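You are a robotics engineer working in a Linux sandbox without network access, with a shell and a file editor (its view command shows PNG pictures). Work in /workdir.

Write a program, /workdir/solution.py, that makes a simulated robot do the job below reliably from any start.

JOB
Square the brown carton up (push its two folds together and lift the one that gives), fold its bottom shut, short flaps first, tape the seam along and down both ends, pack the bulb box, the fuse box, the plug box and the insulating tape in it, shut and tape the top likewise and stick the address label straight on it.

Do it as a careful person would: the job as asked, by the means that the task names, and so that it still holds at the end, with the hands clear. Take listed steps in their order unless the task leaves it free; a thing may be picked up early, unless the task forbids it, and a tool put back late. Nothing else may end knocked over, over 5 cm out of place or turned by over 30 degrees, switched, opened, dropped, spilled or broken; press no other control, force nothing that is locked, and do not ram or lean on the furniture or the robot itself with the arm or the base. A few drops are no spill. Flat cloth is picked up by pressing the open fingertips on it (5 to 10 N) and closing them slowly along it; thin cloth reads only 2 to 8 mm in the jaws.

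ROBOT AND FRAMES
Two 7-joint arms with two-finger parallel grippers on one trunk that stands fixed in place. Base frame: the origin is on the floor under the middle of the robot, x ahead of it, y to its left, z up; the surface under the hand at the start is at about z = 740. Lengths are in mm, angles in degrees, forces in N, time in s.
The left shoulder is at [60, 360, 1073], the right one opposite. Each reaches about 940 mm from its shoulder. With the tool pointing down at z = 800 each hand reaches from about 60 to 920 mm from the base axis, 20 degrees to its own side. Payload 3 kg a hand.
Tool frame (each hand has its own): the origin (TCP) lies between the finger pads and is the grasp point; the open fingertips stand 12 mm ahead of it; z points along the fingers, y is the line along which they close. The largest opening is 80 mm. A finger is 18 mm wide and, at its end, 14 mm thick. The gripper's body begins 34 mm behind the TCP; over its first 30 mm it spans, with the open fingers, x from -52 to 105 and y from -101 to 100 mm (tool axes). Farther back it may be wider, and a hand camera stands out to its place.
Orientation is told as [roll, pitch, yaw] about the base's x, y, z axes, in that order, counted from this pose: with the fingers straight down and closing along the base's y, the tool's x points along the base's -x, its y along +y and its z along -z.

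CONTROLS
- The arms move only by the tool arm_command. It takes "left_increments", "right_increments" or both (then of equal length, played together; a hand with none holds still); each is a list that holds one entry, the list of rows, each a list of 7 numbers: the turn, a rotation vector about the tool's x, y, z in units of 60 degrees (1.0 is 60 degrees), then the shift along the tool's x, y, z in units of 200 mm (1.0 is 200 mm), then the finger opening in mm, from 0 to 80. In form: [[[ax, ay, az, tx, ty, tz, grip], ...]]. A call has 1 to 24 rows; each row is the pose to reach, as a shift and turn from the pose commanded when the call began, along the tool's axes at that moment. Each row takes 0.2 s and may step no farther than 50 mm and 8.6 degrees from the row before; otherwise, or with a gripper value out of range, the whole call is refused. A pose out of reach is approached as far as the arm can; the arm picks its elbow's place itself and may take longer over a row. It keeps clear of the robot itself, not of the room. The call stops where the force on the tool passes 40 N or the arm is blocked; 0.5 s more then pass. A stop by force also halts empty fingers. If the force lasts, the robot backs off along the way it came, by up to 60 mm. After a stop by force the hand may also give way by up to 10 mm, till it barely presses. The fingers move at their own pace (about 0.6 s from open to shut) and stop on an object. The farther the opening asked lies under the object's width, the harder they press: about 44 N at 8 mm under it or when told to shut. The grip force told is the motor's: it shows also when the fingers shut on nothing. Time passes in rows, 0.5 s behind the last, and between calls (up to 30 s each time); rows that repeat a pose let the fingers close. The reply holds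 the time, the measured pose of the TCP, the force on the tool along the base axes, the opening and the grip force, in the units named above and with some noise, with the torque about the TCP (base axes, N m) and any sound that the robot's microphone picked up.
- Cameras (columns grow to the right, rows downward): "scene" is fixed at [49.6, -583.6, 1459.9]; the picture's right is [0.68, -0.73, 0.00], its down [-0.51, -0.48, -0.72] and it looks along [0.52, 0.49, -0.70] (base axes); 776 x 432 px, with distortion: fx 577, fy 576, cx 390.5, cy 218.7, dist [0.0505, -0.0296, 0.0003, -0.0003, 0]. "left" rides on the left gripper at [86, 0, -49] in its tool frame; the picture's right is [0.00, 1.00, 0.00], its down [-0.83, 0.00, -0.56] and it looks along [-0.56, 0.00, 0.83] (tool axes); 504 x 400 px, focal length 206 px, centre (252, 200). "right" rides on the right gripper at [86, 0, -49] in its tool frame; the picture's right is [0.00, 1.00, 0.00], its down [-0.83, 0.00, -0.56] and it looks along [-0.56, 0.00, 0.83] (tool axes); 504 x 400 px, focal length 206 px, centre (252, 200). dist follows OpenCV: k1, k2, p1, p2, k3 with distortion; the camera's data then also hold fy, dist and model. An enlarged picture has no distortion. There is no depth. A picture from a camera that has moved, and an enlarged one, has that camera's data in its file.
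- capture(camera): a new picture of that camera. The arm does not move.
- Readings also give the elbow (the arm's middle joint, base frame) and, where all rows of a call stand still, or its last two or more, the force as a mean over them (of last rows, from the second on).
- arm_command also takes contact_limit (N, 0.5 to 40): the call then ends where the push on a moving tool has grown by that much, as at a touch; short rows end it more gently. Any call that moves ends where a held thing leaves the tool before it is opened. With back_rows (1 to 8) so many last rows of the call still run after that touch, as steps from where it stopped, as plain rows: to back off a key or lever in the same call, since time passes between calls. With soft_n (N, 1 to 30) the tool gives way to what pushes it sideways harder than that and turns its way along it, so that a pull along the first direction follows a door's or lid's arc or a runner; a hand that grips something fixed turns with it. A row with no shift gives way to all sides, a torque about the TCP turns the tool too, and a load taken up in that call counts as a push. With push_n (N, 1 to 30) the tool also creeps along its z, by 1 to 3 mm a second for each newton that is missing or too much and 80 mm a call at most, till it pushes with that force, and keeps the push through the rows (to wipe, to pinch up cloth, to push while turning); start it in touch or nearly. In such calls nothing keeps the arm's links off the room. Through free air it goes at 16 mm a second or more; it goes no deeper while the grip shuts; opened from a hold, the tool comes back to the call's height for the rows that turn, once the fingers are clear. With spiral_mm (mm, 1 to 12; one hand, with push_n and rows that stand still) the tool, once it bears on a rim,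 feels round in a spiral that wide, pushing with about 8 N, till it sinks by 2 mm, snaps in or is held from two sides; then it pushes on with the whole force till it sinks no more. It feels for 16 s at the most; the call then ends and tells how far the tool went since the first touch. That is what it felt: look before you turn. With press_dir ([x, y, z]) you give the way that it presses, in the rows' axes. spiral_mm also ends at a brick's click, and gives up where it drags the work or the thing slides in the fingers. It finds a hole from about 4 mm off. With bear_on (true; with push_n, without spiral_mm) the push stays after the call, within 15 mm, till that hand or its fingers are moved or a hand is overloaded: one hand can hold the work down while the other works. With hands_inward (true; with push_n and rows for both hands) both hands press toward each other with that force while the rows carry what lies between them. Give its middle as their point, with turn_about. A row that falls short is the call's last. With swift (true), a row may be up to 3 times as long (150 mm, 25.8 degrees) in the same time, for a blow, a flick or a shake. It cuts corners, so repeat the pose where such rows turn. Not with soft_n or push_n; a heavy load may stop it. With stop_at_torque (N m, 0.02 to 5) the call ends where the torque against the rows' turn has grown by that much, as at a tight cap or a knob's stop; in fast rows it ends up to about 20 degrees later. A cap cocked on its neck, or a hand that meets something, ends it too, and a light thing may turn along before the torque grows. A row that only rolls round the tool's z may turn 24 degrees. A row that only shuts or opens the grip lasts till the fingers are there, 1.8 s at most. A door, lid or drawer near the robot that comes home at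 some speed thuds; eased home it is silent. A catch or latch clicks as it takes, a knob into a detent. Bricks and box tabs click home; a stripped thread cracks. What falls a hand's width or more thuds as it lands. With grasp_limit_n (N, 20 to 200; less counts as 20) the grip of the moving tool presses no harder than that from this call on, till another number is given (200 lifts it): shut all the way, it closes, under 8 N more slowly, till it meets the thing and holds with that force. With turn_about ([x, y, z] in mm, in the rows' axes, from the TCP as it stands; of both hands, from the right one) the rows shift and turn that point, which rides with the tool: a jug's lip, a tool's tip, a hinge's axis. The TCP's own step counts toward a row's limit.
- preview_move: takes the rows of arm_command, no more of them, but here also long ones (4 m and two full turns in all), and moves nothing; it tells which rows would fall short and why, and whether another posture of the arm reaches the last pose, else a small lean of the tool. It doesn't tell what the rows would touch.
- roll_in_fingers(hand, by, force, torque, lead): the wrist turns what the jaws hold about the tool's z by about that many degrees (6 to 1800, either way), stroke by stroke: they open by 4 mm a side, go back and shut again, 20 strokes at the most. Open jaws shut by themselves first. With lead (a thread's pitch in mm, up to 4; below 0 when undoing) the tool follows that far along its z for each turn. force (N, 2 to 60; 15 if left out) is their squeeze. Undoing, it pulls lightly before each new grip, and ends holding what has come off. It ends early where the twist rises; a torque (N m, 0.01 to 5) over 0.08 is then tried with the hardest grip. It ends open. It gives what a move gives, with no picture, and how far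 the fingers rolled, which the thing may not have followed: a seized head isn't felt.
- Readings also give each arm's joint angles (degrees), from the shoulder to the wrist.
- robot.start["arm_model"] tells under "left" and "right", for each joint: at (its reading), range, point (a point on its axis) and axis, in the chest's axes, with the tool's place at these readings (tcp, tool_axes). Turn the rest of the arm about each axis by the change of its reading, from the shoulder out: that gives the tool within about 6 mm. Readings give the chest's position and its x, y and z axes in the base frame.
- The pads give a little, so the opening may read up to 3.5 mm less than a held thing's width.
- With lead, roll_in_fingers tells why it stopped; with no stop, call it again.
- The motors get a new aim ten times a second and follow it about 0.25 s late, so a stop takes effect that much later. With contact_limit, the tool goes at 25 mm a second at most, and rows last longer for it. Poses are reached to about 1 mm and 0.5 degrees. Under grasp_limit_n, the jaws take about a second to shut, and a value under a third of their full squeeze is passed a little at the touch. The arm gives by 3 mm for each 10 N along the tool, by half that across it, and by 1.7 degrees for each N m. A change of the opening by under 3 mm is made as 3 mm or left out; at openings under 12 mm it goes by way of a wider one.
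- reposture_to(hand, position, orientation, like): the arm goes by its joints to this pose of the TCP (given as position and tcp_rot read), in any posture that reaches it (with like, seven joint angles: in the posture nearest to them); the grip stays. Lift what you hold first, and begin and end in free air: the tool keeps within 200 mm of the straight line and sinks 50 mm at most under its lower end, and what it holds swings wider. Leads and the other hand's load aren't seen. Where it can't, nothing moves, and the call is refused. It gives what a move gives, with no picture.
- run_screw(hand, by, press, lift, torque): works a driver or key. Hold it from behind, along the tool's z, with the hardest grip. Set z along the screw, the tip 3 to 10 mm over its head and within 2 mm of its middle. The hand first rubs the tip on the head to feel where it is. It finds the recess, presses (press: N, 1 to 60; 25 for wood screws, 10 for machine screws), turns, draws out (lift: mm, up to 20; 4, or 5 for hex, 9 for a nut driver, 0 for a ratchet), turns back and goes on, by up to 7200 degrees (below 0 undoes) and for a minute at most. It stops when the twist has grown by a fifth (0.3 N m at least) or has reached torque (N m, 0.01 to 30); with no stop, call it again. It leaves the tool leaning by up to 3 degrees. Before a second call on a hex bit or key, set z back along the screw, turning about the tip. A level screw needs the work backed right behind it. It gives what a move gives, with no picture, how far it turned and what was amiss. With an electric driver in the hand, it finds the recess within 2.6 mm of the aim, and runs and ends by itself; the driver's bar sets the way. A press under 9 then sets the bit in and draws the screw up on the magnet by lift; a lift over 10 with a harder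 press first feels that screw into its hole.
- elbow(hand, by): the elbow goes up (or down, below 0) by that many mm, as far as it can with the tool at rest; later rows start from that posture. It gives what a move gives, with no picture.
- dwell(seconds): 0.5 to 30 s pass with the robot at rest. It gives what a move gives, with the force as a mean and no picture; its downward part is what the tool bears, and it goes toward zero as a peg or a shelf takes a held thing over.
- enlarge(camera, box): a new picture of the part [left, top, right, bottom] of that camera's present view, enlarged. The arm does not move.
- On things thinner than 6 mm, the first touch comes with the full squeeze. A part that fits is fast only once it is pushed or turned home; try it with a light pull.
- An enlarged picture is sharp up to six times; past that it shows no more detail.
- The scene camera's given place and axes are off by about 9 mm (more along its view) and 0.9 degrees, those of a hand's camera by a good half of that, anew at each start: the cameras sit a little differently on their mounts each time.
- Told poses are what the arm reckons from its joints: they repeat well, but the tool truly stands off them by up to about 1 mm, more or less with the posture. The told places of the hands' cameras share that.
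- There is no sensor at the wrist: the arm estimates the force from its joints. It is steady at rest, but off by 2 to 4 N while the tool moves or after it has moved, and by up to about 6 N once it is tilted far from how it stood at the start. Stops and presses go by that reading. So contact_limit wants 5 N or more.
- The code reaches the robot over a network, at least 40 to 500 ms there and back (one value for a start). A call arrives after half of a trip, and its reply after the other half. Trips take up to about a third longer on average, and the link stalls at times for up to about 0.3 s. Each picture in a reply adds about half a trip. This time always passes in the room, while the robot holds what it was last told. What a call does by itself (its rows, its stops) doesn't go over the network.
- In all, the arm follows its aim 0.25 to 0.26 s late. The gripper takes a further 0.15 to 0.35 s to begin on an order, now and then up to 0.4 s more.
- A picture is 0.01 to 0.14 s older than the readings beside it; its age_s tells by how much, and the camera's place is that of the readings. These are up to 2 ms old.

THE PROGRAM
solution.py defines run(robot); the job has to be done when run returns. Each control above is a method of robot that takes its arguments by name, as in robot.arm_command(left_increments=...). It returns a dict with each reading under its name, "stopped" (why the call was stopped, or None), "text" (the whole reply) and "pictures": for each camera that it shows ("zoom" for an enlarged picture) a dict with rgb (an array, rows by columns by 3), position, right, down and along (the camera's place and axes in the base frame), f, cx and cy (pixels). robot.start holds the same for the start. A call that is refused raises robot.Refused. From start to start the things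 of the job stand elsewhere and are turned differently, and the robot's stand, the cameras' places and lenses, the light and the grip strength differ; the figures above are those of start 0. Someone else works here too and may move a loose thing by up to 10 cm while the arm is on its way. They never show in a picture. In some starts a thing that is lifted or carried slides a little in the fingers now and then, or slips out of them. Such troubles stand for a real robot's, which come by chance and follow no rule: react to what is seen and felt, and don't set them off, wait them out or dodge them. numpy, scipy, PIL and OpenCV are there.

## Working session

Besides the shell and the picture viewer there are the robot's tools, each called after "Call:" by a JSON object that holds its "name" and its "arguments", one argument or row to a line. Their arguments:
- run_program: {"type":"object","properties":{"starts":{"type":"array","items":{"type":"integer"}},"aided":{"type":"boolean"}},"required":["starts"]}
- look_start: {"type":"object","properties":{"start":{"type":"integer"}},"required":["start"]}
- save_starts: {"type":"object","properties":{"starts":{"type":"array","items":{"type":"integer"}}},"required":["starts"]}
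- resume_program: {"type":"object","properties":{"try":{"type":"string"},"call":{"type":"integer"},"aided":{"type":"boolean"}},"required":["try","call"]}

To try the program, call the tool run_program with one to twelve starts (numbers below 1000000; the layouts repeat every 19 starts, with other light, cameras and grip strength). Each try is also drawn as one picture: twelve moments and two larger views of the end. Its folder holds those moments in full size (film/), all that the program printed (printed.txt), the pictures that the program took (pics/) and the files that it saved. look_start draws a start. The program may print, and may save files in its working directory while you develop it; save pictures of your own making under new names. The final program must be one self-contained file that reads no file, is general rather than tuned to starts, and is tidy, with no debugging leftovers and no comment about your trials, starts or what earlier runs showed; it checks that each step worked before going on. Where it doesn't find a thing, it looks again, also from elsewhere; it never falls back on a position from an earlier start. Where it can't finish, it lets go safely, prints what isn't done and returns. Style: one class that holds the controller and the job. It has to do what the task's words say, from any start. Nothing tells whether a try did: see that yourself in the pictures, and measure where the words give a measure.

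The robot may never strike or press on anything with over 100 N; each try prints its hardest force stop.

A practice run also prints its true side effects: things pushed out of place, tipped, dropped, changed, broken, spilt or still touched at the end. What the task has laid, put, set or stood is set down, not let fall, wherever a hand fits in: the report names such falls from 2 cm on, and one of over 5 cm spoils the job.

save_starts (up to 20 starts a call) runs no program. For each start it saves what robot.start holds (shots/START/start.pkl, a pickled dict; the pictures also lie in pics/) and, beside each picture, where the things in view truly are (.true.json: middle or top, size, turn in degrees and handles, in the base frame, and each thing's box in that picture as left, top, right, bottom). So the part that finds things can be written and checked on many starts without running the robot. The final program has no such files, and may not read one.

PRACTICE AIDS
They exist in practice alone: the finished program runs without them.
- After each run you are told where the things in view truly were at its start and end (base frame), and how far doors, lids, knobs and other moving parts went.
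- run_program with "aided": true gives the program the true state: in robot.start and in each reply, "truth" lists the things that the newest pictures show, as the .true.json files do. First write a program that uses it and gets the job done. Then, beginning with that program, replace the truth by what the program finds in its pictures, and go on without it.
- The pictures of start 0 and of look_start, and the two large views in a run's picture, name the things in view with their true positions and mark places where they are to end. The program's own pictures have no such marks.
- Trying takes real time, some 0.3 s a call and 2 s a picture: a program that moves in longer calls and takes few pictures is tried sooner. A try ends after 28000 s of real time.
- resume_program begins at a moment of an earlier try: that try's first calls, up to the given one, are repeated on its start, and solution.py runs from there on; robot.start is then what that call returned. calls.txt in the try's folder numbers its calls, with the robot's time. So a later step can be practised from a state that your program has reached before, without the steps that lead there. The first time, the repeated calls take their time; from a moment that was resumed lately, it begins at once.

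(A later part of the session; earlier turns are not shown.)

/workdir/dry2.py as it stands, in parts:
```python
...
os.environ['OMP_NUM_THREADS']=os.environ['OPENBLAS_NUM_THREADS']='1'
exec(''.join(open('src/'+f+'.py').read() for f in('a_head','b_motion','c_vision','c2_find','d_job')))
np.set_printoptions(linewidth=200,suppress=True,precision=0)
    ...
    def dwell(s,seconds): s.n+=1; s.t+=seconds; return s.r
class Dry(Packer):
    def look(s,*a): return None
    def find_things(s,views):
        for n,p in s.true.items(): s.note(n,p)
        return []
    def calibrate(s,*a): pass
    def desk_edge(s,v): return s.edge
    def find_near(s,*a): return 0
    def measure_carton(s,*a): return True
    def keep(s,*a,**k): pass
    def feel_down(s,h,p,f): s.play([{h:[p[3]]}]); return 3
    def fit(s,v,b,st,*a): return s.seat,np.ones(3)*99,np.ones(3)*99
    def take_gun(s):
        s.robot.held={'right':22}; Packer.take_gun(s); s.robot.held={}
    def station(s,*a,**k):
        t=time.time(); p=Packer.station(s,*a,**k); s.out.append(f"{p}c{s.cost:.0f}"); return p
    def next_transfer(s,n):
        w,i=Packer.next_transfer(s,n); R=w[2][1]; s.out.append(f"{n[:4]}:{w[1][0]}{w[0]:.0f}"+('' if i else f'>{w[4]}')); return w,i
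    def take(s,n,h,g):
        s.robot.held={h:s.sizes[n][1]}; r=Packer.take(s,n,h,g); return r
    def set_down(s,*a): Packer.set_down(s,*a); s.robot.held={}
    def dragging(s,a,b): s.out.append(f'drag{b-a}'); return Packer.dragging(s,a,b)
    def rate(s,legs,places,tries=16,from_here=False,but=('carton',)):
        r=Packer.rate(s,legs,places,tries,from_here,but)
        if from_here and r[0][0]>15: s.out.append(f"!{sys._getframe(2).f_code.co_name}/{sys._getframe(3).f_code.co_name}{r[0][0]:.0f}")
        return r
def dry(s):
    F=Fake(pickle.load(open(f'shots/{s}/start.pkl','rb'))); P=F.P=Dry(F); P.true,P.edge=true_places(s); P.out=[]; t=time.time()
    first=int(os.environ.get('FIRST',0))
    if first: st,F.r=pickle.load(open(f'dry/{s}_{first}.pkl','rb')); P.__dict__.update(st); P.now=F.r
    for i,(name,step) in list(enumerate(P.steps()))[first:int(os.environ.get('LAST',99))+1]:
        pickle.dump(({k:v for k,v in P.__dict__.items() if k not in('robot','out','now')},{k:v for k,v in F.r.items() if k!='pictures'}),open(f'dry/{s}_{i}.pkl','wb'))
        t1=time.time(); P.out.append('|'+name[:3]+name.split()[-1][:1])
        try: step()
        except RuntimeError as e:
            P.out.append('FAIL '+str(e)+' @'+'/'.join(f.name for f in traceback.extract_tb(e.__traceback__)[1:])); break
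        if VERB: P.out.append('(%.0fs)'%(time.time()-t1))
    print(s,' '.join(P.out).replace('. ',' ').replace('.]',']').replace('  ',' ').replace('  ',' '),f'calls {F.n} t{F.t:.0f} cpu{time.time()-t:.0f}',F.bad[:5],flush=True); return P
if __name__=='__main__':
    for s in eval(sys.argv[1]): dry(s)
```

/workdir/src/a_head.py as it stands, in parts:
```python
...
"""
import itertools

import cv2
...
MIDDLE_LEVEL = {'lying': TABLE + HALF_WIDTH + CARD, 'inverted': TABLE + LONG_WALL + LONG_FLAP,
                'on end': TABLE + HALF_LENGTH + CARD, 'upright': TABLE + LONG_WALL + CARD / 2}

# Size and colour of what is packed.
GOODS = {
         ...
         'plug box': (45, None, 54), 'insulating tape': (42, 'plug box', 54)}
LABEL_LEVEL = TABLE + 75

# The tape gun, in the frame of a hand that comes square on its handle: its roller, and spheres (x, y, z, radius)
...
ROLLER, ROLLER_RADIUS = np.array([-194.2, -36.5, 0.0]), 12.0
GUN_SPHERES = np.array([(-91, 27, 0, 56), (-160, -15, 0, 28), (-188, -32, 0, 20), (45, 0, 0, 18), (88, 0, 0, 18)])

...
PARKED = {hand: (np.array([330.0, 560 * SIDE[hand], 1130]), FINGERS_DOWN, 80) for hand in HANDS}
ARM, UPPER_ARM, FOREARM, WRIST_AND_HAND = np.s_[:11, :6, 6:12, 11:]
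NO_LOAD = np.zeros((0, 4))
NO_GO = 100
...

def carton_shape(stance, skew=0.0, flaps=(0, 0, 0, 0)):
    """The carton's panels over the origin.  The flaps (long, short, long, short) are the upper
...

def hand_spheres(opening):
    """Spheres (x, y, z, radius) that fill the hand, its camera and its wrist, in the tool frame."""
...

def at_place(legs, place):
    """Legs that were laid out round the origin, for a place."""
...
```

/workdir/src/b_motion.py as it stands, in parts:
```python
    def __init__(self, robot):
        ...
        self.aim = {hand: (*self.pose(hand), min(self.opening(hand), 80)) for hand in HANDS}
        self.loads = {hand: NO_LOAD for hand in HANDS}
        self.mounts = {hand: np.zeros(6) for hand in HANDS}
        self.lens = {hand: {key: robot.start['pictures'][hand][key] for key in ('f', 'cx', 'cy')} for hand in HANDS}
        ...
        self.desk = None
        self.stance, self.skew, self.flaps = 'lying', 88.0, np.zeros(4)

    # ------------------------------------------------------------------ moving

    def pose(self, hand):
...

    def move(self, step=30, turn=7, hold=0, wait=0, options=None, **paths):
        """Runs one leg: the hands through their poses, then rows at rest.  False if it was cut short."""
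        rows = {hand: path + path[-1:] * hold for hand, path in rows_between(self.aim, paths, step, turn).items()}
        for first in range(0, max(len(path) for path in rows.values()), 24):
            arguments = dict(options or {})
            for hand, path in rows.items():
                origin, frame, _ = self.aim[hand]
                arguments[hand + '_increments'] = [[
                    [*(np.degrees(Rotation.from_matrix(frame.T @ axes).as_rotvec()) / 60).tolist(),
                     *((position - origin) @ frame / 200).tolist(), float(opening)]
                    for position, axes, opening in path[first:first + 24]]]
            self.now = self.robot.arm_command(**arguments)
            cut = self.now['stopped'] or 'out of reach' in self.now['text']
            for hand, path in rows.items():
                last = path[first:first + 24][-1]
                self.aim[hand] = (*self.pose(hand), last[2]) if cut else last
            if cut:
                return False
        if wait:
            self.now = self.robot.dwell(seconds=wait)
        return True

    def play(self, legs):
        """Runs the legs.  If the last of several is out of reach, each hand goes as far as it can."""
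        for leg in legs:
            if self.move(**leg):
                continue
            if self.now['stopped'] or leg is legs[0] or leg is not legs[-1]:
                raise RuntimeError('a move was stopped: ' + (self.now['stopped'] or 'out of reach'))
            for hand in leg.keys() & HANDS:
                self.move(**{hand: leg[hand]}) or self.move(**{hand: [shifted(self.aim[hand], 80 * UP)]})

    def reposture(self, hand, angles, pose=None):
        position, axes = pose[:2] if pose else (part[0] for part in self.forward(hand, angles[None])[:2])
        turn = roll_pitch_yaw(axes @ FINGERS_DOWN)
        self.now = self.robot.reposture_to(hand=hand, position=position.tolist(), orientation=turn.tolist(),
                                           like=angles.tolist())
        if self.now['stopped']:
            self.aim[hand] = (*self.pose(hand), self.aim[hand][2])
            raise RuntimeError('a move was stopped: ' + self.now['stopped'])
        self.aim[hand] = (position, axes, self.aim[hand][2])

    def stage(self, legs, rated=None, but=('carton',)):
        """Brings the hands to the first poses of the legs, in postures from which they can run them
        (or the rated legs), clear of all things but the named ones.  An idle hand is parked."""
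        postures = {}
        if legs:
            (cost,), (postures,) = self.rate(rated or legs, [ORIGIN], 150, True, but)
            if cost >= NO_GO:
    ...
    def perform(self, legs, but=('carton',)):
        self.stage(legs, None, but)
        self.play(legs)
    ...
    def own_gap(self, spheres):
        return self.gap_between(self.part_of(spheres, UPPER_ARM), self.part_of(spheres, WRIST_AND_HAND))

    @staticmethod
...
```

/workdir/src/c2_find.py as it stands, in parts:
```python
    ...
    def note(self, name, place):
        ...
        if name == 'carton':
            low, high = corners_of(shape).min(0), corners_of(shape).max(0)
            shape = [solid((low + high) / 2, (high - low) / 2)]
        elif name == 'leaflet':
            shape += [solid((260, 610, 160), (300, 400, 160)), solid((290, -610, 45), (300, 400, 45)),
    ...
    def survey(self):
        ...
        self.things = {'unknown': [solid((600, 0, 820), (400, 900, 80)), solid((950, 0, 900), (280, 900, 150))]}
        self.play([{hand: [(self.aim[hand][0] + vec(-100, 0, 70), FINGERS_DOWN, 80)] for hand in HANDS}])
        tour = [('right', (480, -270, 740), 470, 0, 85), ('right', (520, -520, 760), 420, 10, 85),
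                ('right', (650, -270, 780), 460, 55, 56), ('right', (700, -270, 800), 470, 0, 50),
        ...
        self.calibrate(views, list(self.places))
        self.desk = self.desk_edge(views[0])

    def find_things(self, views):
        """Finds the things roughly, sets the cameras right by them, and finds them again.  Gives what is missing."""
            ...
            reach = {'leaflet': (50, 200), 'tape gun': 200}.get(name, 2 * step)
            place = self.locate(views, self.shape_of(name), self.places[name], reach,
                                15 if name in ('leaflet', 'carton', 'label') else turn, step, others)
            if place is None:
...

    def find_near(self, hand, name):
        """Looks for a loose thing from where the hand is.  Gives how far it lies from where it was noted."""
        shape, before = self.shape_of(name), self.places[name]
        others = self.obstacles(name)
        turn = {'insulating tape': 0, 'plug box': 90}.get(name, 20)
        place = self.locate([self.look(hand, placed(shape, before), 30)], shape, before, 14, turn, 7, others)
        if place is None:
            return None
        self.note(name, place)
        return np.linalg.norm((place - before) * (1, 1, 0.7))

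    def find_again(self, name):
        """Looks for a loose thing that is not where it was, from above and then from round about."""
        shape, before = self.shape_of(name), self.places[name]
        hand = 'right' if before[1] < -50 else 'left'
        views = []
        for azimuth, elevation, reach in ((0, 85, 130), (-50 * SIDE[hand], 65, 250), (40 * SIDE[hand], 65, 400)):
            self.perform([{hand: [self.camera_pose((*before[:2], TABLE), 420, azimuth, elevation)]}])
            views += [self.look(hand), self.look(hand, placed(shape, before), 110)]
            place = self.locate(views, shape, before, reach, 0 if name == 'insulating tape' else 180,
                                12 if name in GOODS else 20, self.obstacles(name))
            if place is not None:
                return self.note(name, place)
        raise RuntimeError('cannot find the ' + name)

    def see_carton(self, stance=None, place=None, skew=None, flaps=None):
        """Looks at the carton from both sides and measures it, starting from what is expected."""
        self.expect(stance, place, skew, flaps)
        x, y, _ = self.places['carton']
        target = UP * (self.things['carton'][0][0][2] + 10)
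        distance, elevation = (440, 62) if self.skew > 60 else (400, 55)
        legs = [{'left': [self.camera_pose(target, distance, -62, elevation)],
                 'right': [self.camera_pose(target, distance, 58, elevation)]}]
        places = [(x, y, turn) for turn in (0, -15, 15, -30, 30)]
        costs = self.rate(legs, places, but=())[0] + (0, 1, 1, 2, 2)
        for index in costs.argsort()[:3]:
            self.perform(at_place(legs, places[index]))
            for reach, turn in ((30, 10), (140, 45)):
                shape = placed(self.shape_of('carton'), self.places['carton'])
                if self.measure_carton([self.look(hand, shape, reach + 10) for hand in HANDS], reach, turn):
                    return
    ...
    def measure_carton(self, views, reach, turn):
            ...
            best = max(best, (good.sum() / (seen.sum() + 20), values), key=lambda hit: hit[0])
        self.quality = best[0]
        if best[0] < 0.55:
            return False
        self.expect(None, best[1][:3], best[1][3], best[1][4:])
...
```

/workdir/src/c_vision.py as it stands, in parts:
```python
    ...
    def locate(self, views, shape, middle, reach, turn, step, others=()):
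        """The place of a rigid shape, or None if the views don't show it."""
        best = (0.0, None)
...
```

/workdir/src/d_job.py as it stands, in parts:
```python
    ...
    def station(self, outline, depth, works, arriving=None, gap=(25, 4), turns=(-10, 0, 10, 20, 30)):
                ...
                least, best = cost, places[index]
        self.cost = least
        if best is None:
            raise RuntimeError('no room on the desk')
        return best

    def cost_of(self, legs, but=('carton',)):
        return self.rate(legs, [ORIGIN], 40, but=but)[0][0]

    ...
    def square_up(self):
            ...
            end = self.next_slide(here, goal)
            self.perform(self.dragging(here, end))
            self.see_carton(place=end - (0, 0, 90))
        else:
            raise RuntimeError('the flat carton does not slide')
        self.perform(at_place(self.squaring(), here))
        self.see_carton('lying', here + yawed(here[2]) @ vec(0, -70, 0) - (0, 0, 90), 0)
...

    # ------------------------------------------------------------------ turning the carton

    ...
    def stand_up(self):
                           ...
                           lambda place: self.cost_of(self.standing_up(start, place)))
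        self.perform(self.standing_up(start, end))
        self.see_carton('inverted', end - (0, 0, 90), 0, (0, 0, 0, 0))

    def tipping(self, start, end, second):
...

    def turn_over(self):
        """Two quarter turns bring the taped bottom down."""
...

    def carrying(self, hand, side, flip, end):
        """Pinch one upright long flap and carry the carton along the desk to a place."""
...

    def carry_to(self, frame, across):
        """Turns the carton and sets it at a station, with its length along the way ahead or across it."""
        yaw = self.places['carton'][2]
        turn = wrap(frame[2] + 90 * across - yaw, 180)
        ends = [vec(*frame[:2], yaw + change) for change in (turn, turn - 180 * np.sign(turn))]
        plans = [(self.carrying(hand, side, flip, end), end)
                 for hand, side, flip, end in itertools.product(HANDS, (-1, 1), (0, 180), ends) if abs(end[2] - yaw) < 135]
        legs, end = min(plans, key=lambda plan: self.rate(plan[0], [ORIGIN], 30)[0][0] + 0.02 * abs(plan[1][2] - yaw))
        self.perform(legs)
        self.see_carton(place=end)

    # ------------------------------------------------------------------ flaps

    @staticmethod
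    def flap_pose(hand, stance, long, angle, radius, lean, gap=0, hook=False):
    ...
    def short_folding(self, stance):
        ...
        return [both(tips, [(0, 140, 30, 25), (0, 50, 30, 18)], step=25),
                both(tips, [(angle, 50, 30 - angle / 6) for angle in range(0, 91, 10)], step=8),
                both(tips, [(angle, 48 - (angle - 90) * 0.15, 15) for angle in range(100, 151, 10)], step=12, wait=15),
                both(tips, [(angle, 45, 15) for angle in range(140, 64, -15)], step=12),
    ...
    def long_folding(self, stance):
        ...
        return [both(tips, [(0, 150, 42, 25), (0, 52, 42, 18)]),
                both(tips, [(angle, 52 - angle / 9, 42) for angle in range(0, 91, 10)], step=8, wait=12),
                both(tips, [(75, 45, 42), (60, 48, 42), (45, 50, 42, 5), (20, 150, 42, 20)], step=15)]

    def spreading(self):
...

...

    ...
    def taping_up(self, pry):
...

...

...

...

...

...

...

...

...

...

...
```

View /workdir/v/a.png

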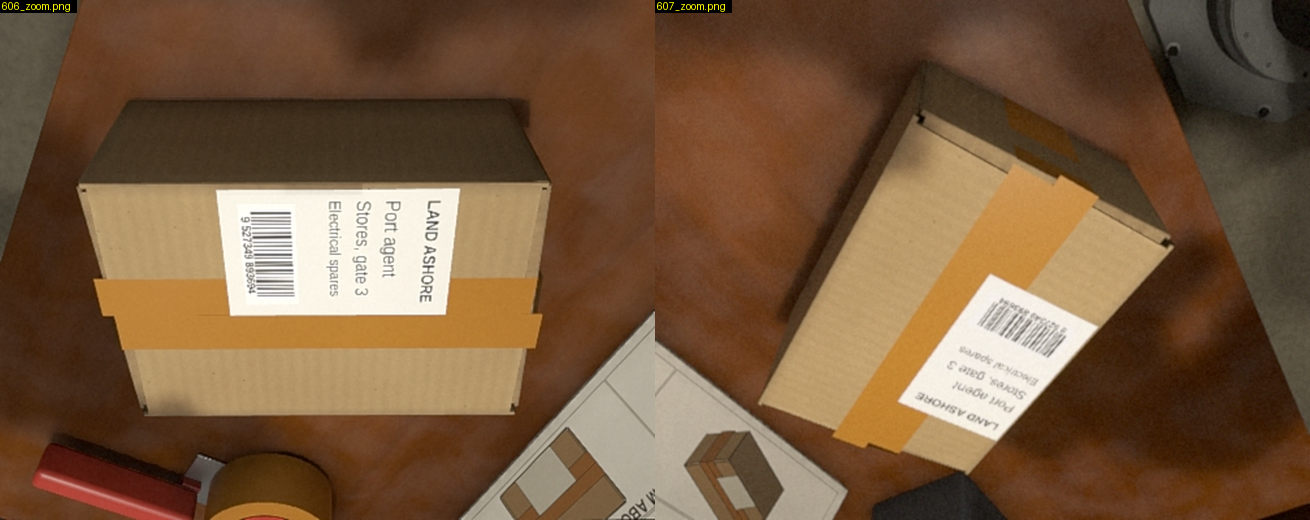

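```bash
cd /workdir && python3 - <<'E'
from PIL import Image
import numpy as np
a=Image.open('runs/072_start15/pics/283_zoom.png').convert('RGB'); w,h=a.size
c=a.crop((int(w*.66),int(h*.52),int(w*.95),int(h*.92))).resize((450,490),Image.LANCZOS)
f=Image.open('runs/072_start5/film.png').convert('RGB'); f=f.crop((0,620,640,980)).resize((870,490),Image.LANCZOS)
o=Image.new('RGB',(1320,490)); o.paste(c,(0,0)); o.paste(f,(450,0)); o.save('v/a.png')
E
```

```text
(no output)
```

View /workdir/v/a.png

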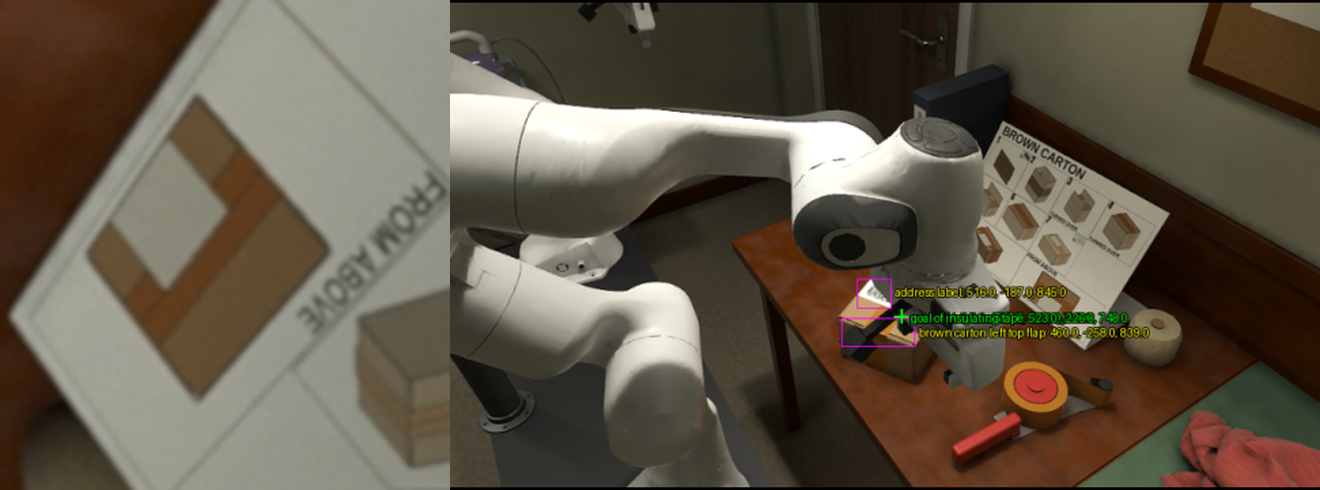

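```bash
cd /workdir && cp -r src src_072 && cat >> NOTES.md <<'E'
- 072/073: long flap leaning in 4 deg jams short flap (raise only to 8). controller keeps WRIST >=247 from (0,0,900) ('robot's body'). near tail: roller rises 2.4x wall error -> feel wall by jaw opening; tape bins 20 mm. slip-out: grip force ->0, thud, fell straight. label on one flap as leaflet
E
python3 - <<'E'
import re
def sub(f,a,b,n=1):
    s=open(f).read(); assert s.count(a)>=1,(f,a); assert n!=1 or s.count(a)==1,(f,a,s.count(a)); open(f,'w').write(s.replace(a,b))
def between(f,a,b,new):
    s=open(f).read(); i=s.index(a); j=s.index(b,i) if b else len(s); open(f,'w').write(s[:i]+new+s[j:])
A,B,C,C2,D=['src/'+x+'.py' for x in('a_head','b_motion','c_vision','c2_find','d_job')]
sub(A,"ARM, UPPER_ARM, FOREARM, WRIST_AND_HAND = np.s_[:11, :6, 6:12, 11:]\n",
"ARM, UPPER_ARM, FOREARM, WRIST, WRIST_AND_HAND = np.s_[:11, :6, 6:12, 10:11, 11:]\nTRUNK = (np.array([[0.0, 0, 900]]), np.array([150.0]))\n")
sub(B,"""        return self.gap_between(self.part_of(spheres, UPPER_ARM), self.part_of(spheres, WRIST_AND_HAND))
""","""        return np.minimum(self.gap_between(self.part_of(spheres, UPPER_ARM), self.part_of(spheres, WRIST_AND_HAND)),
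                          self.gap_between(self.part_of(spheres, WRIST), TRUNK))
""")
sub(B,"""        self.loads = {hand: NO_LOAD for hand in HANDS}
""","""        self.trail = []
        self.loads = {hand: NO_LOAD for hand in HANDS}
        self.held = None
""")
sub(B,"""        self.stance, self.skew, self.flaps = 'lying', 88.0, np.zeros(4)
""","""        self.stance, self.skew, self.flaps = 'lying', 88.0, np.zeros(4)
        self.seat, self.gun_home, self.strokes = GUN_SEAT, None, 0
        self.packed = {}
""")
between(B,"    def move(self","    def stage(",'''    def move(self, step=30, turn=7, hold=0, wait=0, options=None, **paths):
        """Runs one leg: the hands through their poses, then rows at rest.  False if it was cut short."""
        paths = rows_between(self.aim, paths, step, turn)
        rows = [dict(self.aim, **dict(zip(paths, poses))) for poses in zip(*paths.values())]
        rows += rows[-1:] * hold
        for first in range(0, len(rows), 24):
            batch = rows[first:first + 24]
            increments = {hand + '_increments': [[increment(self.aim[hand], row[hand]) for row in batch]]
                          for hand in paths}
            self.now = self.robot.arm_command(**increments, **(options or {}))
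            if self.now['stopped'] or 'out of reach' in self.now['text']:
                last = np.argmin([sum(np.linalg.norm(row[hand][0] - self.pose(hand)[0]) for hand in paths)
                                  for row in batch])
                self.trail += [self.aim] + batch[:last]
                self.aim = dict(self.aim, **{hand: (*self.pose(hand), batch[last][hand][2]) for hand in paths})
                return False
            self.trail += [self.aim] + batch[:-1]
            self.aim = batch[-1]
        if wait:
            self.now = self.robot.dwell(seconds=wait)
        return True

    def play(self, legs):
        """Runs the legs.  If the last of several is out of reach, each hand goes as far as it can."""
        for leg in legs:
            if self.move(**leg):
                continue
            if self.now['stopped'] or leg is legs[0] or leg is not legs[-1]:
                raise RuntimeError(self.now['stopped'] or 'a pose is out of reach')
            for hand in leg.keys() & HANDS:
                if not self.move(**{hand: leg[hand]}):
                    self.move(**{hand: [shifted(self.aim[hand], 80 * UP)]})

    def grip(self, hand, opening, **options):
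        self.play([{hand: [shifted(self.aim[hand], 0, opening)], 'hold': 4, 'options': options}])

    def feel(self, hand, poses, felt):
        """Steps through the poses till felt(change of the force, change of the opening).  Gives that pose's number."""
        force, opening = vec(*self.now[hand + '_force']), self.opening(hand)
        for number, pose in enumerate(poses):
            self.play([{hand: [pose], 'step': 3, 'hold': 2}])
            if felt(self.now[hand + '_force'] - force, self.opening(hand) - opening):
                return number
        raise RuntimeError('the hand feels nothing where it should')

    def retrace(self):
        """Takes the hands back along the way they came since they were staged."""
        for _, rows in itertools.groupby(self.trail[::-1], lambda row: [row[hand][2] for hand in HANDS]):
            rows = list(rows)
            self.move(hold=3, **{hand: [shifted(self.aim[hand], 0, rows[0][hand][2])] for hand in HANDS})
            if not self.move(**{hand: [row[hand] for row in rows] for hand in HANDS}):
                self.rise()
                break
        self.trail = []

    def rise(self):
        """Takes the hands a little off the carton and straight up."""
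        for hand in HANDS:
            pose = self.aim[hand]
            if pose[0][2] < 1080:
                away = 15 * unit((pose[0] - self.places['carton']) * (1, 1, 0))
                self.move(step=10, **{hand: [shifted(pose, away), shifted(pose, away + 150 * UP)]})
        self.trail = []

    def reposture(self, hand, angles, pose=None):
        position, axes = pose[:2] if pose else (part[0] for part in self.forward(hand, angles[None])[:2])
        turn = roll_pitch_yaw(axes @ FINGERS_DOWN)
        self.now = self.robot.reposture_to(hand=hand, position=position.tolist(), orientation=turn.tolist(),
                                           like=angles.tolist())
        reached = self.pose(hand) if self.now['stopped'] else (position, axes)
        self.aim = dict(self.aim, **{hand: (*reached, self.aim[hand][2])})
        self.trail = []
        if self.now['stopped']:
            raise RuntimeError(self.now['stopped'])

''')
sub(A,'''def at_place(legs, place):''','''def increment(start, pose):
    """A row of arm_command."""
    turn = np.degrees(Rotation.from_matrix(start[1].T @ pose[1]).as_rotvec())
    return np.r_[turn / 60, (pose[0] - start[0]) @ start[1] / 200, pose[2]].tolist()


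def at_place(legs, place):''')
# ---- vision
sub(C,'''        """The place of a rigid shape, or None if the views don't show it."""''','''        """How well the views show a rigid shape, and its place: None if they don't show it."""''')
sub(C,"""        self.quality = best[0]
        return best[1]
""","""        return best
""")
sub(C2,"""            place = self.locate(views, self.shape_of(name), self.places[name], reach,
                                15 if""","""            _, place = self.locate(views, self.shape_of(name), self.places[name], reach,
                                   15 if""")
sub(C2,"""        self.desk = self.desk_edge(views[0])
""","""        self.desk = self.desk_edge(views[0])
        return True
""")
sub(C2,"""        self.play([{hand: [(self.aim[hand][0] + vec(-100, 0, 70), FINGERS_DOWN, 80)] for hand in HANDS}])
""","""        if not self.places:
            self.play([{hand: [(self.aim[hand][0] + vec(-100, 0, 70), FINGERS_DOWN, 80)] for hand in HANDS}])
""")
between(C2,"    def find_near(",None,'''    def find_near(self, hand, name):
        """Looks for a loose thing from where the hand is.  Gives how far it lies from where it was noted."""
        shape, before = self.shape_of(name), self.places[name]
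        turn = {'insulating tape': 0, 'plug box': 90}.get(name, 20)
        view = self.look(hand, placed(shape, before), 30)
        _, place = self.locate([view], shape, before, 14, turn, 7, self.obstacles(name))
        if place is None:
            return np.inf
        self.note(name, place)
        return np.linalg.norm((place - before) * (1, 1, 0.7))

    def find_again(self, name):
        """Looks from above, and then from round about, for a loose thing that is not where it was.  A box may
        have come to lie on another side."""
        before = self.places[name]
        self.things.pop(name, None)
        sizes = {GOODS[name][0] if name in GOODS else None}
        if name.endswith('box'):
            sizes = {size for size in itertools.permutations(GOODS[name][0]) if size[0] >= size[1]}
        views = []
        for azimuth, elevation, reach in ((0, 85, 130), (-55, 65, 250), (55, 65, 400)):
            hand = self.face(vec(*before[:2], TABLE), (380, 440), azimuth + vec(-20, 0, 20), (elevation,))
            views += [self.look(hand), self.look(hand, [solid((*before[:2], TABLE), ORIGIN)], 170)]
            if name in GOODS and self.find_inside(views, name):
                return
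            others = self.obstacles('carton') + placed(self.shape_of('carton'), self.places['carton'])
            hits = [(*self.locate(views, goods_shape(name, size) if size else self.shape_of(name), before, reach,
                                  0 if name == 'insulating tape' else 180, 12 if size else 20, others), size)
                    for size in sizes]
            _, place, self.sizes[name] = max(hits, key=lambda hit: hit[0])
            if place is not None:
                return self.note(name, place)
        raise RuntimeError('cannot find the ' + name)

    def find_inside(self, views, name):
        """Whether the views show one of the goods in the open carton.  If so, it counts as packed."""
        x, y, z = np.mgrid[-104:105:4, -70:71:4, :1]
        opening = np.column_stack([x.ravel(), y.ravel(), z.ravel() + self.top()]) @ yawed(self.places['carton'][2]).T
        opening += self.places['carton'] * (1, 1, 0)
        area = max(16 * (self.sample(self.likeness(view, GOODS[name][1]), self.project(view, opening)[None]) > 0.5).sum()
                   for view in views)
        if area > 150:
            self.packed[name] = None
        return area > 150

    def see_carton(self, *outcomes):
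        """Looks at the carton from both sides and measures it.  The outcomes say what may have changed."""
        before = dict(stance=self.stance, place=self.places['carton'], skew=self.skew, flaps=self.flaps)
        guesses = [dict(before, **outcome) for outcome in outcomes or ({},)]
        shapes = [placed(carton_shape(g['stance'], g['skew'], g['flaps']), g['place']) for g in guesses]
        self.things['carton'] = [bounds(shape) for shape in shapes]
        target = self.things['carton'][0][0] + 10 * UP
        distance, elevation = (440, 62) if guesses[0]['skew'] > 60 else (400, 55)
        legs = [{'left': [self.camera_pose(target * UP, distance, -62, elevation)],
                 'right': [self.camera_pose(target * UP, distance, 58, elevation)]}]
        places = [(*target[:2], turn) for turn in (0, -15, 15, -30, 30)]
        costs = self.rate(legs, places, but=())[0] + (0, 1, 1, 2, 2)
        for index in costs.argsort()[:3]:
            self.perform(at_place(legs, places[index]))
            fits = []
            for reach, turn, shown in ((30, 10, 1), (140, 45, len(guesses))):
                views = [self.look(hand, sum(shapes[:shown], []), reach + 10) for hand in HANDS]
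                fits += [self.measure_carton(views, reach, turn, **guess) for guess in guesses[:shown]]
                quality, state = max(fits, key=lambda fit: fit[0])
                if quality > (0.65 if reach < 100 else 0.52):
                    return self.note_carton(**state)
        raise RuntimeError('cannot find the carton')

    def note_carton(self, stance, place, skew, flaps):
        self.stance, self.skew, self.flaps = stance, skew, vec(*flaps)
        self.note('carton', place)

    def measure_carton(self, views, reach, turn, stance, place, skew, flaps):
        """Fits the carton's place, its skew and its upper flaps to the views.  Gives how well, and these."""
        def build(values):
            return placed(carton_shape(stance, values[3], values[4:]), values[:3]), None

        flat = skew > 80
        spread = (15, 15, 8, 0.01 if flat else 4, *[0.01 if flat else 10] * 4)
        fits = [self.fit(views, build, [*found, skew, *flaps], spread, self.obstacles('carton'), (14, 9, 5, 3))
                for _, found in self.search(views, carton_shape(stance, skew, flaps), place, reach, turn, 12)]
        return max(((good.sum() / (seen.sum() + 20), dict(stance=stance, place=v[:3], skew=v[3], flaps=v[4:]))
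                    for v, seen, good in fits), key=lambda fit: fit[0], default=(0, None))

''')
sub(C2,"""            low, high = corners_of(shape).min(0), corners_of(shape).max(0)
            shape = [solid((low + high) / 2, (high - low) / 2)]
""","""            shape = [bounds(shape)]
""")
sub(C2,"""        shapes = [placed(carton_shape(g['stance'], g['skew'], g['flaps']), g['place']) for g in guesses]
        self.things['carton'] = [bounds(shape) for shape in shapes]
        target = self.things['carton'][0][0] + 10 * UP
""","""        self.things['carton'] = boxes = [placed([bounds(carton_shape(g['stance'], g['skew'], g['flaps']))], g['place'])[0]
                                         for g in guesses]
        target = boxes[0][0] + 10 * UP
""")
sub(C2,"sum(shapes[:shown], [])","boxes[:shown]")
sub(A,'''def hand_spheres(opening):''','''def bounds(solids):
    low, high = corners_of(solids).min(0), corners_of(solids).max(0)
    return solid((low + high) / 2, (high - low) / 2)


def hand_spheres(opening):''')
# ---- job
sub(D,'''    def cost_of(self''','''    def work(self, legs, **outcome):
        """Runs legs on the carton and measures what came of it.  If they are cut short, the hands go back."""
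        self.stage(legs)
        try:
            self.play(legs)
        except RuntimeError as trouble:
            print(f'Backing off: {trouble}')
            self.retrace()
            self.see_carton({}, outcome)
        else:
            self.see_carton(outcome, {})

    def cost_of(self''')
sub(D,"""            self.perform(self.dragging(here, end))
            self.see_carton(place=end - (0, 0, 90))
""","""            self.work(self.dragging(here, end), place=end - (0, 0, 90))
""")
between(D,"        self.perform(at_place(self.squaring(), here))","    # ------------------------------------------------------------------ turning",
'''        self.work(at_place(self.squaring(), here), place=here - 70 * heading(here[2] + 90) - (0, 0, 90), skew=0)
        if 12 < abs(self.skew) < 80:
            raise RuntimeError('the carton did not stay square')
        return abs(self.skew) < 12

''')
sub(D,"""        self.perform(self.standing_up(start, end))
        self.see_carton('inverted', end - (0, 0, 90), 0, (0, 0, 0, 0))
""","""        self.work(self.standing_up(start, end), stance='inverted', place=end - (0, 0, 90), skew=0, flaps=OPEN)
        return self.stance == 'inverted'
""")
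between(D,"    def turn_over(","    def carrying(",'''    def tip_on_end(self):
        start = self.frame_of(False)
        end = self.station(self.rectangle(150, 85), 70,
                           [self.tipping(ORIGIN, ORIGIN, 0)[3:], self.tipping(ORIGIN, ORIGIN, 1)[:3]],
                           lambda place: self.cost_of(self.tipping(start, place, 0)))
        self.work(self.tipping(start, end, 0), stance='on end', place=end + (0, 0, 180), skew=0, flaps=OPEN)
        return self.stance == 'on end'

    def tip_upright(self):
        start = self.frame_of(False)
        end = self.station(self.circle(140), 110,
                           [self.tipping(ORIGIN, ORIGIN, 1)[3:], self.spreading(), self.packing_costs],
                           lambda place: self.cost_of(self.tipping(start, place, 1)))
        self.work(self.tipping(start, end, 1), stance='upright', place=end, skew=0, flaps=OPEN)
        return self.stance == 'upright'

''')
between(D,"    def carry_to(","    # ------------------------------------------------------------------ flaps",'''    def carry_to(self, frame, across):
        """Turns the carton and sets it at a station, with its length along the way ahead or across it."""
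        for _ in range(4):
            x, y, yaw = self.places['carton']
            turn = wrap(frame[2] + 90 * across - yaw, 180)
            if np.linalg.norm(frame - (x, y, frame[2] + 2 * turn)) < 14:
                return
            ends = [vec(*frame[:2], yaw + change) for change in (turn, turn - 180 * np.sign(turn)) if abs(change) < 135]
            plans = [(self.carrying(*way), way[-1]) for way in itertools.product(HANDS, (-1, 1), (0, 180), ends)]
            legs, end = min(plans, key=lambda plan: self.cost_of(plan[0]) + 0.02 * abs(plan[1][2] - yaw))
            self.work(legs, place=end)
        raise RuntimeError('the carton does not go where it is needed')

''')
sub(D,"""for angle in range(0, 91, 10)], step=8),
                both(tips, [(angle, 48""","""for angle in range(0, 91, 10)], step=8,
                     options={'contact_limit': 20}),
                both(tips, [(angle, 48""")
between(D,"    def spreading(","    # ------------------------------------------------------------------ taping",'''    def spreading(self, most=90):
        """Bend the long flaps outward."""
        def hooks(hand, angle, radius, gap=0):
            return self.flap_pose(hand, 'upright', True, -angle, radius, 22 - min(angle, most) / 8, gap, True)

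        return [both(hooks, [(0, 150, 12), (0, 56, 12)], step=25),
                both(hooks, [(angle, 56) for angle in np.linspace(10, most, 9)], step=8, wait=12),
                both(hooks, [(most * 2 / 3, 56), (most / 3, 56, 5), (most / 6, 150)], step=15)]

    def raising(self):
        """Bring the long flaps back up.  They stay leaning out a little, or the short ones would jam on them."""
        def tips(hand, *row):
            return self.flap_pose(hand, 'upright', True, *row)

        return [both(tips, [(-35, 170, 35, 20), (-50, 100, 35, 20), (-50, 62, 35, 14)], step=20),
                both(tips, [(angle, 60, 35) for angle in (-40, -30, -20, -10, 0, 8)], step=8, hold=10),
                both(tips, [(-15, 60, 35, 5), (-18, 150, 35, 10)], step=15)]

    def spread_flaps(self):
        """Makes room for the hand."""
        self.work(at_place(self.spreading(), self.frame_of(False)), flaps=(-52, 0, -52, 0))
        return self.flaps[::2].max() < -40

    def raise_flaps(self):
        self.see_carton()
        legs = self.raising() if self.flaps[::2].max() < 0 else self.spreading(22)
        self.work(at_place(legs, self.frame_of(False)), flaps=(-6, 0, -6, 0))
        return np.all(np.abs(self.flaps[::2] + 9) < 9)

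    def fold_short(self):
        if self.stance == 'upright':
            if self.flaps[::2].max() > 2:
                self.carry_to(self.station(self.circle(140), 85, [self.spreading()]), False)
                self.raise_flaps()
            self.carry_to(self.station(self.circle(140), 85, [self.short_folding('upright')]), True)
        self.work(at_place(self.short_folding(self.stance), self.frame_of(True)),
                  flaps=(self.flaps[0], 90, self.flaps[2], 90))
        return self.flaps[1::2].min() > 82

    def taping_station(self):
        def after(places):
            self.loads['right'] = NO_LOAD
            later = self.tipping(ORIGIN, ORIGIN, 0)[:2] if self.stance == 'inverted' else self.label_laying('left', 1)
            return self.rate(self.long_folding(self.stance), places)[0] + self.rate(later, places, 30)[0]

        self.hold_gun(GUN_SEAT)
        try:
            return self.station(self.circle(140), 112, [self.taping(), after], turns=(10, 20, 30, 40, 50))
        finally:
            self.loads['right'] = NO_LOAD

    def fold_long(self):
        """Folds the long flaps at the place where the seam will be taped.  They spring half open again."""
        if self.flaps[::2].max() < 15:
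            self.carry_to(self.taping_station(), False)
        self.work(at_place(self.long_folding(self.stance), self.frame_of(False)), flaps=(51, 90, 51, 90))
        self.strokes = 0
        return self.flaps[::2].min() > 35

''')
sub(A,"# Size and colour of what is packed.","OPEN, SHUT = (0, 0, 0, 0), (90, 90, 90, 90)\n\n# Size and colour of what is packed.")
sub(A,"'upright': TABLE + LONG_WALL + CARD / 2}\n\nOPEN","'upright': TABLE + LONG_WALL + CARD / 2}\nOPEN")
sub(A,"flaps=(0, 0, 0, 0)):","flaps=OPEN):")
between(D,"    def taping_on(","    def over_gun(",'''    def taping_along(self, level):
        """The roller goes along the seam and over the near edge.  The left hand steps over it and holds the
        carton behind it."""
        gun, holder = self.rolling, self.holding_down
        return [{'right': [gun(96, level, -11), gun(50, level, -11)], 'step': 5, 'hold': 2},
                {'left': [holder(-50, 20, 126)], 'step': 6},
                {'left': [shifted(holder(0, 60, 100), 150 * LEFT)]},
                {'right': [gun(-104, level, -11)], 'step': 7, 'hold': 2},
                {'right': [gun(-104, level + 12, -11), gun(-125, 26, -35)], 'step': 8},
                {'left': [holder(60, 50, 80)]}, {'left': [holder(60, -4, 80)], 'step': 6, 'hold': 2},
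                {'right': [gun(-ROLLER_OUT - 12, 22, -72), gun(-ROLLER_OUT - 12, -7, -72)], 'step': 10, 'turn': 4},
                {'right': [gun(-ROLLER_OUT - 6, -7, -72)], 'step': 3, 'hold': 2}]

    def taping_down(self, wall, pry):
        """The roller goes down the near end, then away till the tape parts."""
        gun = self.rolling
        return [{'right': [gun(wall, -7, -72, -pry)], 'turn': 2, 'hold': 3},
                {'right': [gun(wall, -42, -72, -pry)], 'step': 3, 'hold': 2},
                {'right': [gun(wall - 24, -40, -72, -pry), gun(wall - 48, -35, -60), gun(-210, -35, -30),
                           gun(-250, -35, 0)], 'step': 10, 'turn': 4, 'hold': 1},
                {'right': [gun(-250, 100, 0)], 'step': 25},
                {'left': [self.holding_down(60, 130, 80)], 'step': 15}]

    def taping(self, pry=13):
        return self.taping_up(pry) + self.taping_along(ROLLER_RADIUS) + self.taping_down(-ROLLER_OUT, pry)

''')
sub(D,"gun, holder, wall = self.rolling, self.holding_down, HALF_LENGTH + CARD + ROLLER_RADIUS","gun, holder, wall = self.rolling, self.holding_down, ROLLER_OUT")
sub(A,"GUN_SPHERES = ","ROLLER_OUT = HALF_LENGTH + CARD + ROLLER_RADIUS\nGUN_SPHERES = ")
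between(D,"    def over_gun(","    # ------------------------------------------------------------------ packing",'''    def over_gun(self, place, height, opening, back=0):
        return self.wielding((place * (1, 1, 0) + (TABLE + 29 + height) * UP - back * heading(place[2]),
                              yawed(place[2]) @ FINGERS_DOWN, opening))

    def take_gun(self):
        """Takes the gun by its handle, right behind the roll."""
        def over(*rows):
            return [self.over_gun(self.places['tape gun'], *row) for row in rows]

        self.seat = GUN_SEAT
        for _ in range(4):
            self.stage([{'right': over((150, 60, 14), (0, 60, 14), (220, 60))}], ('tape gun', 'carton'))
            if self.find_near('right', 'tape gun') < 10:
                self.play([{'right': over((150, 44, 14), (40, 44, 14))}])
                if self.move(right=over((0, 44, 14)), step=8, options={'contact_limit': 12}):
                    self.play([{'right': over((0, 30, 14)), 'hold': 2}, {'right': over((0, 30)), 'step': 3, 'hold': 2}])
                    self.grip('right', 0, grasp_limit_n=200)
                    if abs(self.opening('right') - 22) < 2.5:
                        if self.gun_home is None:
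                            self.gun_home = self.places['tape gun']
                        self.pick_up('right', 'tape gun')
                        self.hold_gun(GUN_SEAT)
                        return self.play([{'right': over((40, 0)), 'step': 8}, {'right': over((220, 0)), 'step': 25}])
                self.retrace()
            self.find_again('tape gun')
        raise RuntimeError('cannot take the tape gun')

    def see_gun(self):
        """Measures with the left camera how the hanging gun lies in the jaws.  False if it isn't seen."""
        position, axes = self.pose('right')

        def build(seat):
            return moved(held_gun_shape(seat), position, axes), None

        ahead = np.degrees(np.arctan2(axes[1, 1], axes[0, 1]))
        self.face(position - 40 * UP, (300, 360), ahead + vec(-30, -15, 0), (0, 15, 30), ['left'],
                  right=[self.aim['right']])
        views = [self.look('left', build(self.seat)[0], 40)]
        fits = [self.fit(views, build, self.seat + (slid, 0, turned), (12, 5, 8), (), (14, 9, 5, 3))
                for slid in (0, -15) for turned in (0, -10, 10)]
        seat, seen, good = max(fits, key=lambda fit: fit[2].sum())
        if good.sum() < 0.4 * (seen.sum() + 10):
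            return False
        self.hold_gun(seat)
        return True

    def return_gun(self):
        def over(*rows):
            return [self.over_gun(self.gun_home, *row) for row in rows]

        self.stage([{'right': over((220, 0), (100, 0))}])
        self.play([{'right': over((45, 0))}])
        self.move(right=over((0, 0)), step=4, hold=2, options={'contact_limit': 12, 'grasp_limit_n': 200})
        self.grip('right', 34)
        self.put_down('right', 'tape gun', self.gun_home)
        self.play([{'right': [shifted(self.aim['right'], -8 * heading(self.gun_home[2]), 44)], 'step': 4},
                   {'right': over((150, 44, 14)), 'step': 20}])
        if self.find_near('right', 'tape gun') > 25:
            self.find_again('tape gun')
        self.gun_home = None

    def stroke(self, pry):
        """Draws one length of tape.  The roller feels for the carton's top and for its near end."""
        frame = self.frame_of(False)

        def poses(*rows):
            return at_place([{'right': [self.rolling(*row) for row in np.broadcast(*rows)]}], frame)[0]['right']

        self.stage(at_place(self.taping(pry), frame))
        self.see_gun()
        self.stage(at_place(self.taping(pry), frame))
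        self.grip('right', 0, grasp_limit_n=28)
        self.play(at_place(self.taping_up(pry), frame))
        levels, walls = np.arange(19, 2, -1.5), np.arange(-3, 16, 1.5) - ROLLER_OUT
        level = levels[self.feel('right', poses(96, levels, -11), lambda force, _: force[2] > 8.5)]
        self.play(at_place(self.taping_along(level), frame))
        wall = walls[self.feel('right', poses(walls, -7, -72),
                               lambda force, parted: parted > 0.5 or force @ heading(frame[2]) < -9)]
        self.play(at_place(self.taping_down(wall, pry), frame))

    def tape_seen(self, end):
        """Whether tape covers one half of the seam, and on how many of three spots down that end it lies."""
        frame = self.frame_of(False) + (0, 0, 90 - 90 * end)
        origin, axes = vec(frame[0], frame[1], self.top()), yawed(frame[2])
        wall = HALF_LENGTH + CARD
        corner = origin + axes @ vec(wall, 0, -10)
        hand = self.face(corner, (230, 280), frame[2] + 180 + vec(-60, -30, 0, 30, 60), (45, 55))
        view = self.look(hand, [solid(corner, ORIGIN)], 110)

        def taped(x, z):
            """Whether the colour changes at one edge of the band at least."""
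            points = np.array([[(x, y + dy, z + dz) for dy in range(-3, 4) for dz in (-2, 0, 2)]
                               for y in (-34, -14, 14, 34)])
            colours = np.median(self.sample(view['chroma'], self.project(view, origin + points @ axes.T), np.nan), 1)
            return (np.linalg.norm(colours[[1, 2]] - colours[[0, 3]], axis=1) > 0.17).any()

        return all(taped(x, 0) for x in range(15, 101, 17)), sum(taped(wall, z) for z in (-13, -30, -48))

    def tape(self):
        """Tapes the seam, pressing harder each time that a tail came out short."""
        self.take_gun()
        self.strokes += 1
        self.stroke(9 + 4 * self.strokes)
        self.return_gun()
        self.see_carton({'flaps': SHUT}, {})
        return all(seam and tail >= min(5 - self.strokes, 3) for seam, tail in map(self.tape_seen, (1, -1)))

''')
sub(B,"def stage(self, legs, rated=None, but=('carton',)):","def stage(self, legs, but=('carton',)):")
sub(B,"""in postures from which they can run them
        (or the rated legs), clear of""","""in postures from which they can run them,
        clear of""")
sub(B,"self.rate(rated or legs,","self.rate(legs,")
sub(B,"self.stage(legs, None, but)","self.stage(legs, but)")
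between(D,"    def take(self, name","    # ------------------------------------------------------------------ the label",'''    def take(self, name, hand, grasp):
        """Looks at one of the goods from close by and lifts it.  False if it has to be tried anew."""
        self.stage([{hand: [self.over(grasp), grasp]}], self.small_things())
        self.play([{hand: [shifted(grasp, 110 * UP)]}])
        before = self.places[name]
        if self.find_near(hand, name) < 6:
            turn = yawed(self.places[name][2] - before[2])
            grasp = self.places[name] * (1, 1, 0) + turn @ (grasp[0] - before * (1, 1, 0)), turn @ grasp[1], grasp[2]
            self.play([{hand: [shifted(grasp, 35 * UP)]}])
            if self.move(step=8, options={'contact_limit': 9}, **{hand: [grasp]}):
                self.grip(hand, 0, grasp_limit_n=20)
                if min(abs(self.opening(hand) - side) for side in self.sizes[name][:2]) < 5:
                    self.pick_up(hand, name, grasp)
                    self.loads[hand] = np.array([(0, 0, 10, 55)])
                    self.play([{hand: [shifted(self.over(grasp), 0, 0)]}])
                    return True
        self.retrace()
        self.find_again(name)
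        return False

    def set_down(self, name, hand, release, place):
        """Lowers one of the goods till it bears on something.  It must not stand out of the carton."""
        self.stage([{hand: [shifted(self.over(release), 0, 0), shifted(release, 0, 0)]}], self.small_things())
        self.play([{hand: [shifted(release, 150 * UP, 0)]}])
        self.move(step=8, hold=2, options={'contact_limit': 14}, **{hand: [shifted(release, UP, 0)]})
        if not self.holds(hand) or self.aim[hand][0][2] > release[0][2] + 15:
            raise RuntimeError('the ' + name + ' does not go down')
        opening = min(self.opening(hand) + 16, 80)
        self.grip(hand, opening, grasp_limit_n=200)
        self.put_down(hand, name, place)
        self.play([{hand: [shifted(self.over(release), 0, opening)], 'step': 20}])

    def pack(self, name):
        for _ in range(4):
            if name in self.packed:
                break
            (_, hand, grasp, release, place), inside = self.next_transfer(name)
            if self.take(name, hand, grasp):
                self.set_down(name, hand, release, place)
                if inside:
                    del self.things[name]
                    if not self.find_inside([self.look(hand)], name):
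                        self.find_again(name)
        return name in self.packed

''')
between(D,"    def label(self)",None,'''    def label_pressing(self, hand, flip):
        """Both fingertips on each third of the label."""
        def tips(x, z):
            return touching(vec(x, LABEL_ASIDE, self.top() + z), yawed(90 - 90 * flip) @ FINGERS_DOWN, 12 * UP, 24)

        return [{hand: [tips(x, z) for z in heights]} for x in (-42, 0, 42) for heights in ((25, 6), (-6,), (25,))]

    def label_seen(self):
        """The label's place on the carton, from the carton's own; None if it isn't seen there."""
        frame = self.frame_of(False)
        hand = self.face(vec(*frame[:2], self.top()), (260, 320), range(-60, 61, 30), (75, 85))
        view = self.look(hand, self.things['carton'], 20)
        shape = [solid((0, 0, self.top() - TABLE), (57, 38, 0.2), colour='white')]
        _, place = self.locate([view], shape, frame, 90, 45, 10)
        return None if place is None else (place - frame) @ yawed(frame[2])

    def label(self):
        if self.label_seen() is None:
            hand = self.face(vec(*self.places['label'][:2], LABEL_LEVEL), (220, 280), range(-60, 61, 30), (65, 80))
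            if self.find_near(hand, 'label') > 10:
                self.find_again('label')
            self.lay_label()
        place = self.label_seen()
        if place is None:
            return False
        frame = self.frame_of(False)
        frame += yawed(frame[2]) @ (place - LABEL_ASIDE * LEFT)
        legs = min((at_place(self.label_pressing(hand, flip), frame) for hand in HANDS for flip in (1, -1)),
                   key=self.cost_of)
        hand, = legs[0]
        self.stage(legs)
        for near, down, up in zip(legs[::3], legs[1::3], legs[2::3]):
            self.play([dict(near, hold=2)])
            self.feel(hand, rows_between(self.aim, down, 1.5, 1)[hand], lambda force, _: force[2] > 9)
            self.play([up])
        self.rise()
        if abs(place[2]) > 5:
            print(f'The label sits {abs(place[2]):.0f} degrees askew.')
        return True

    def lay_label(self):
        frame = self.frame_of(False)
        hand, flip = min(itertools.product(HANDS, (1, -1)), key=lambda way: (
            self.rate(self.label_taking(*way), [self.places['label']], 60, but=['label'])[0][0]
            + self.rate(self.label_laying(*way), [frame], 60)[0][0]))
        self.perform(at_place(self.label_taking(hand, flip), self.places['label']), ('label', 'carton'))
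        self.held = (hand, 'label', None)
        self.loads[hand] = np.array([(0, -flip * 30, 45, 55)])
        self.stage(at_place(self.label_laying(hand, flip), frame))
        self.see_label(hand, flip)
        self.perform(at_place(self.label_laying(hand, flip), frame))
        self.held, self.loads[hand] = None, NO_LOAD

    def see_label(self, hand, flip):
        pass

    # ------------------------------------------------------------------ the job

    def pick_up(self, hand, name, grasp=None):
        self.held = (hand, name, grasp)
        del self.things[name]

    def put_down(self, hand, name, place):
        self.held, self.loads[hand], self.trail = None, NO_LOAD, []
        self.note(name, place)

    def holds(self, hand):
        return self.opening(hand) > 10 and self.now[hand + '_grip_force'] > 5

    def let_go(self):
        """Takes the hands off the work, puts back what they hold, and finds what they have dropped."""
        self.now = self.robot.dwell(seconds=1)
        self.rise()
        if self.held:
            hand, name, grasp = self.held
            if not self.holds(hand):
                self.grip(hand, 80, grasp_limit_n=200)
                self.held, self.loads[hand] = None, NO_LOAD
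                if name != 'label':
                    self.places[name] = vec(*self.aim[hand][0][:2], 0)
                    self.find_again(name)
            elif name in GOODS:
                self.set_down(name, hand, grasp, self.places[name])
            else:
                self.return_gun()
        if self.desk:
            self.see_carton({}, *[{'flaps': SHUT}] * (self.flaps.min() > 35))

    def attempt(self, step):
        """Runs a step and tells whether it has worked."""
        for action in (step, self.let_go, self.let_go):
            try:
                return bool(action())
            except (RuntimeError, self.robot.Refused) as trouble:
                print(f'Trouble: {trouble}')
        return False

    def steps(self):
        def shutting(end):
            return [(f'folding the short {end} flaps', self.fold_short), (f'folding the long {end} flaps', self.fold_long),
                    (f'taping the {end}', self.tape)]

        return [('finding the things', self.survey), ('squaring the carton', self.square_up),
                ('standing it up', self.stand_up), *shutting('bottom'), ('tipping it on end', self.tip_on_end),
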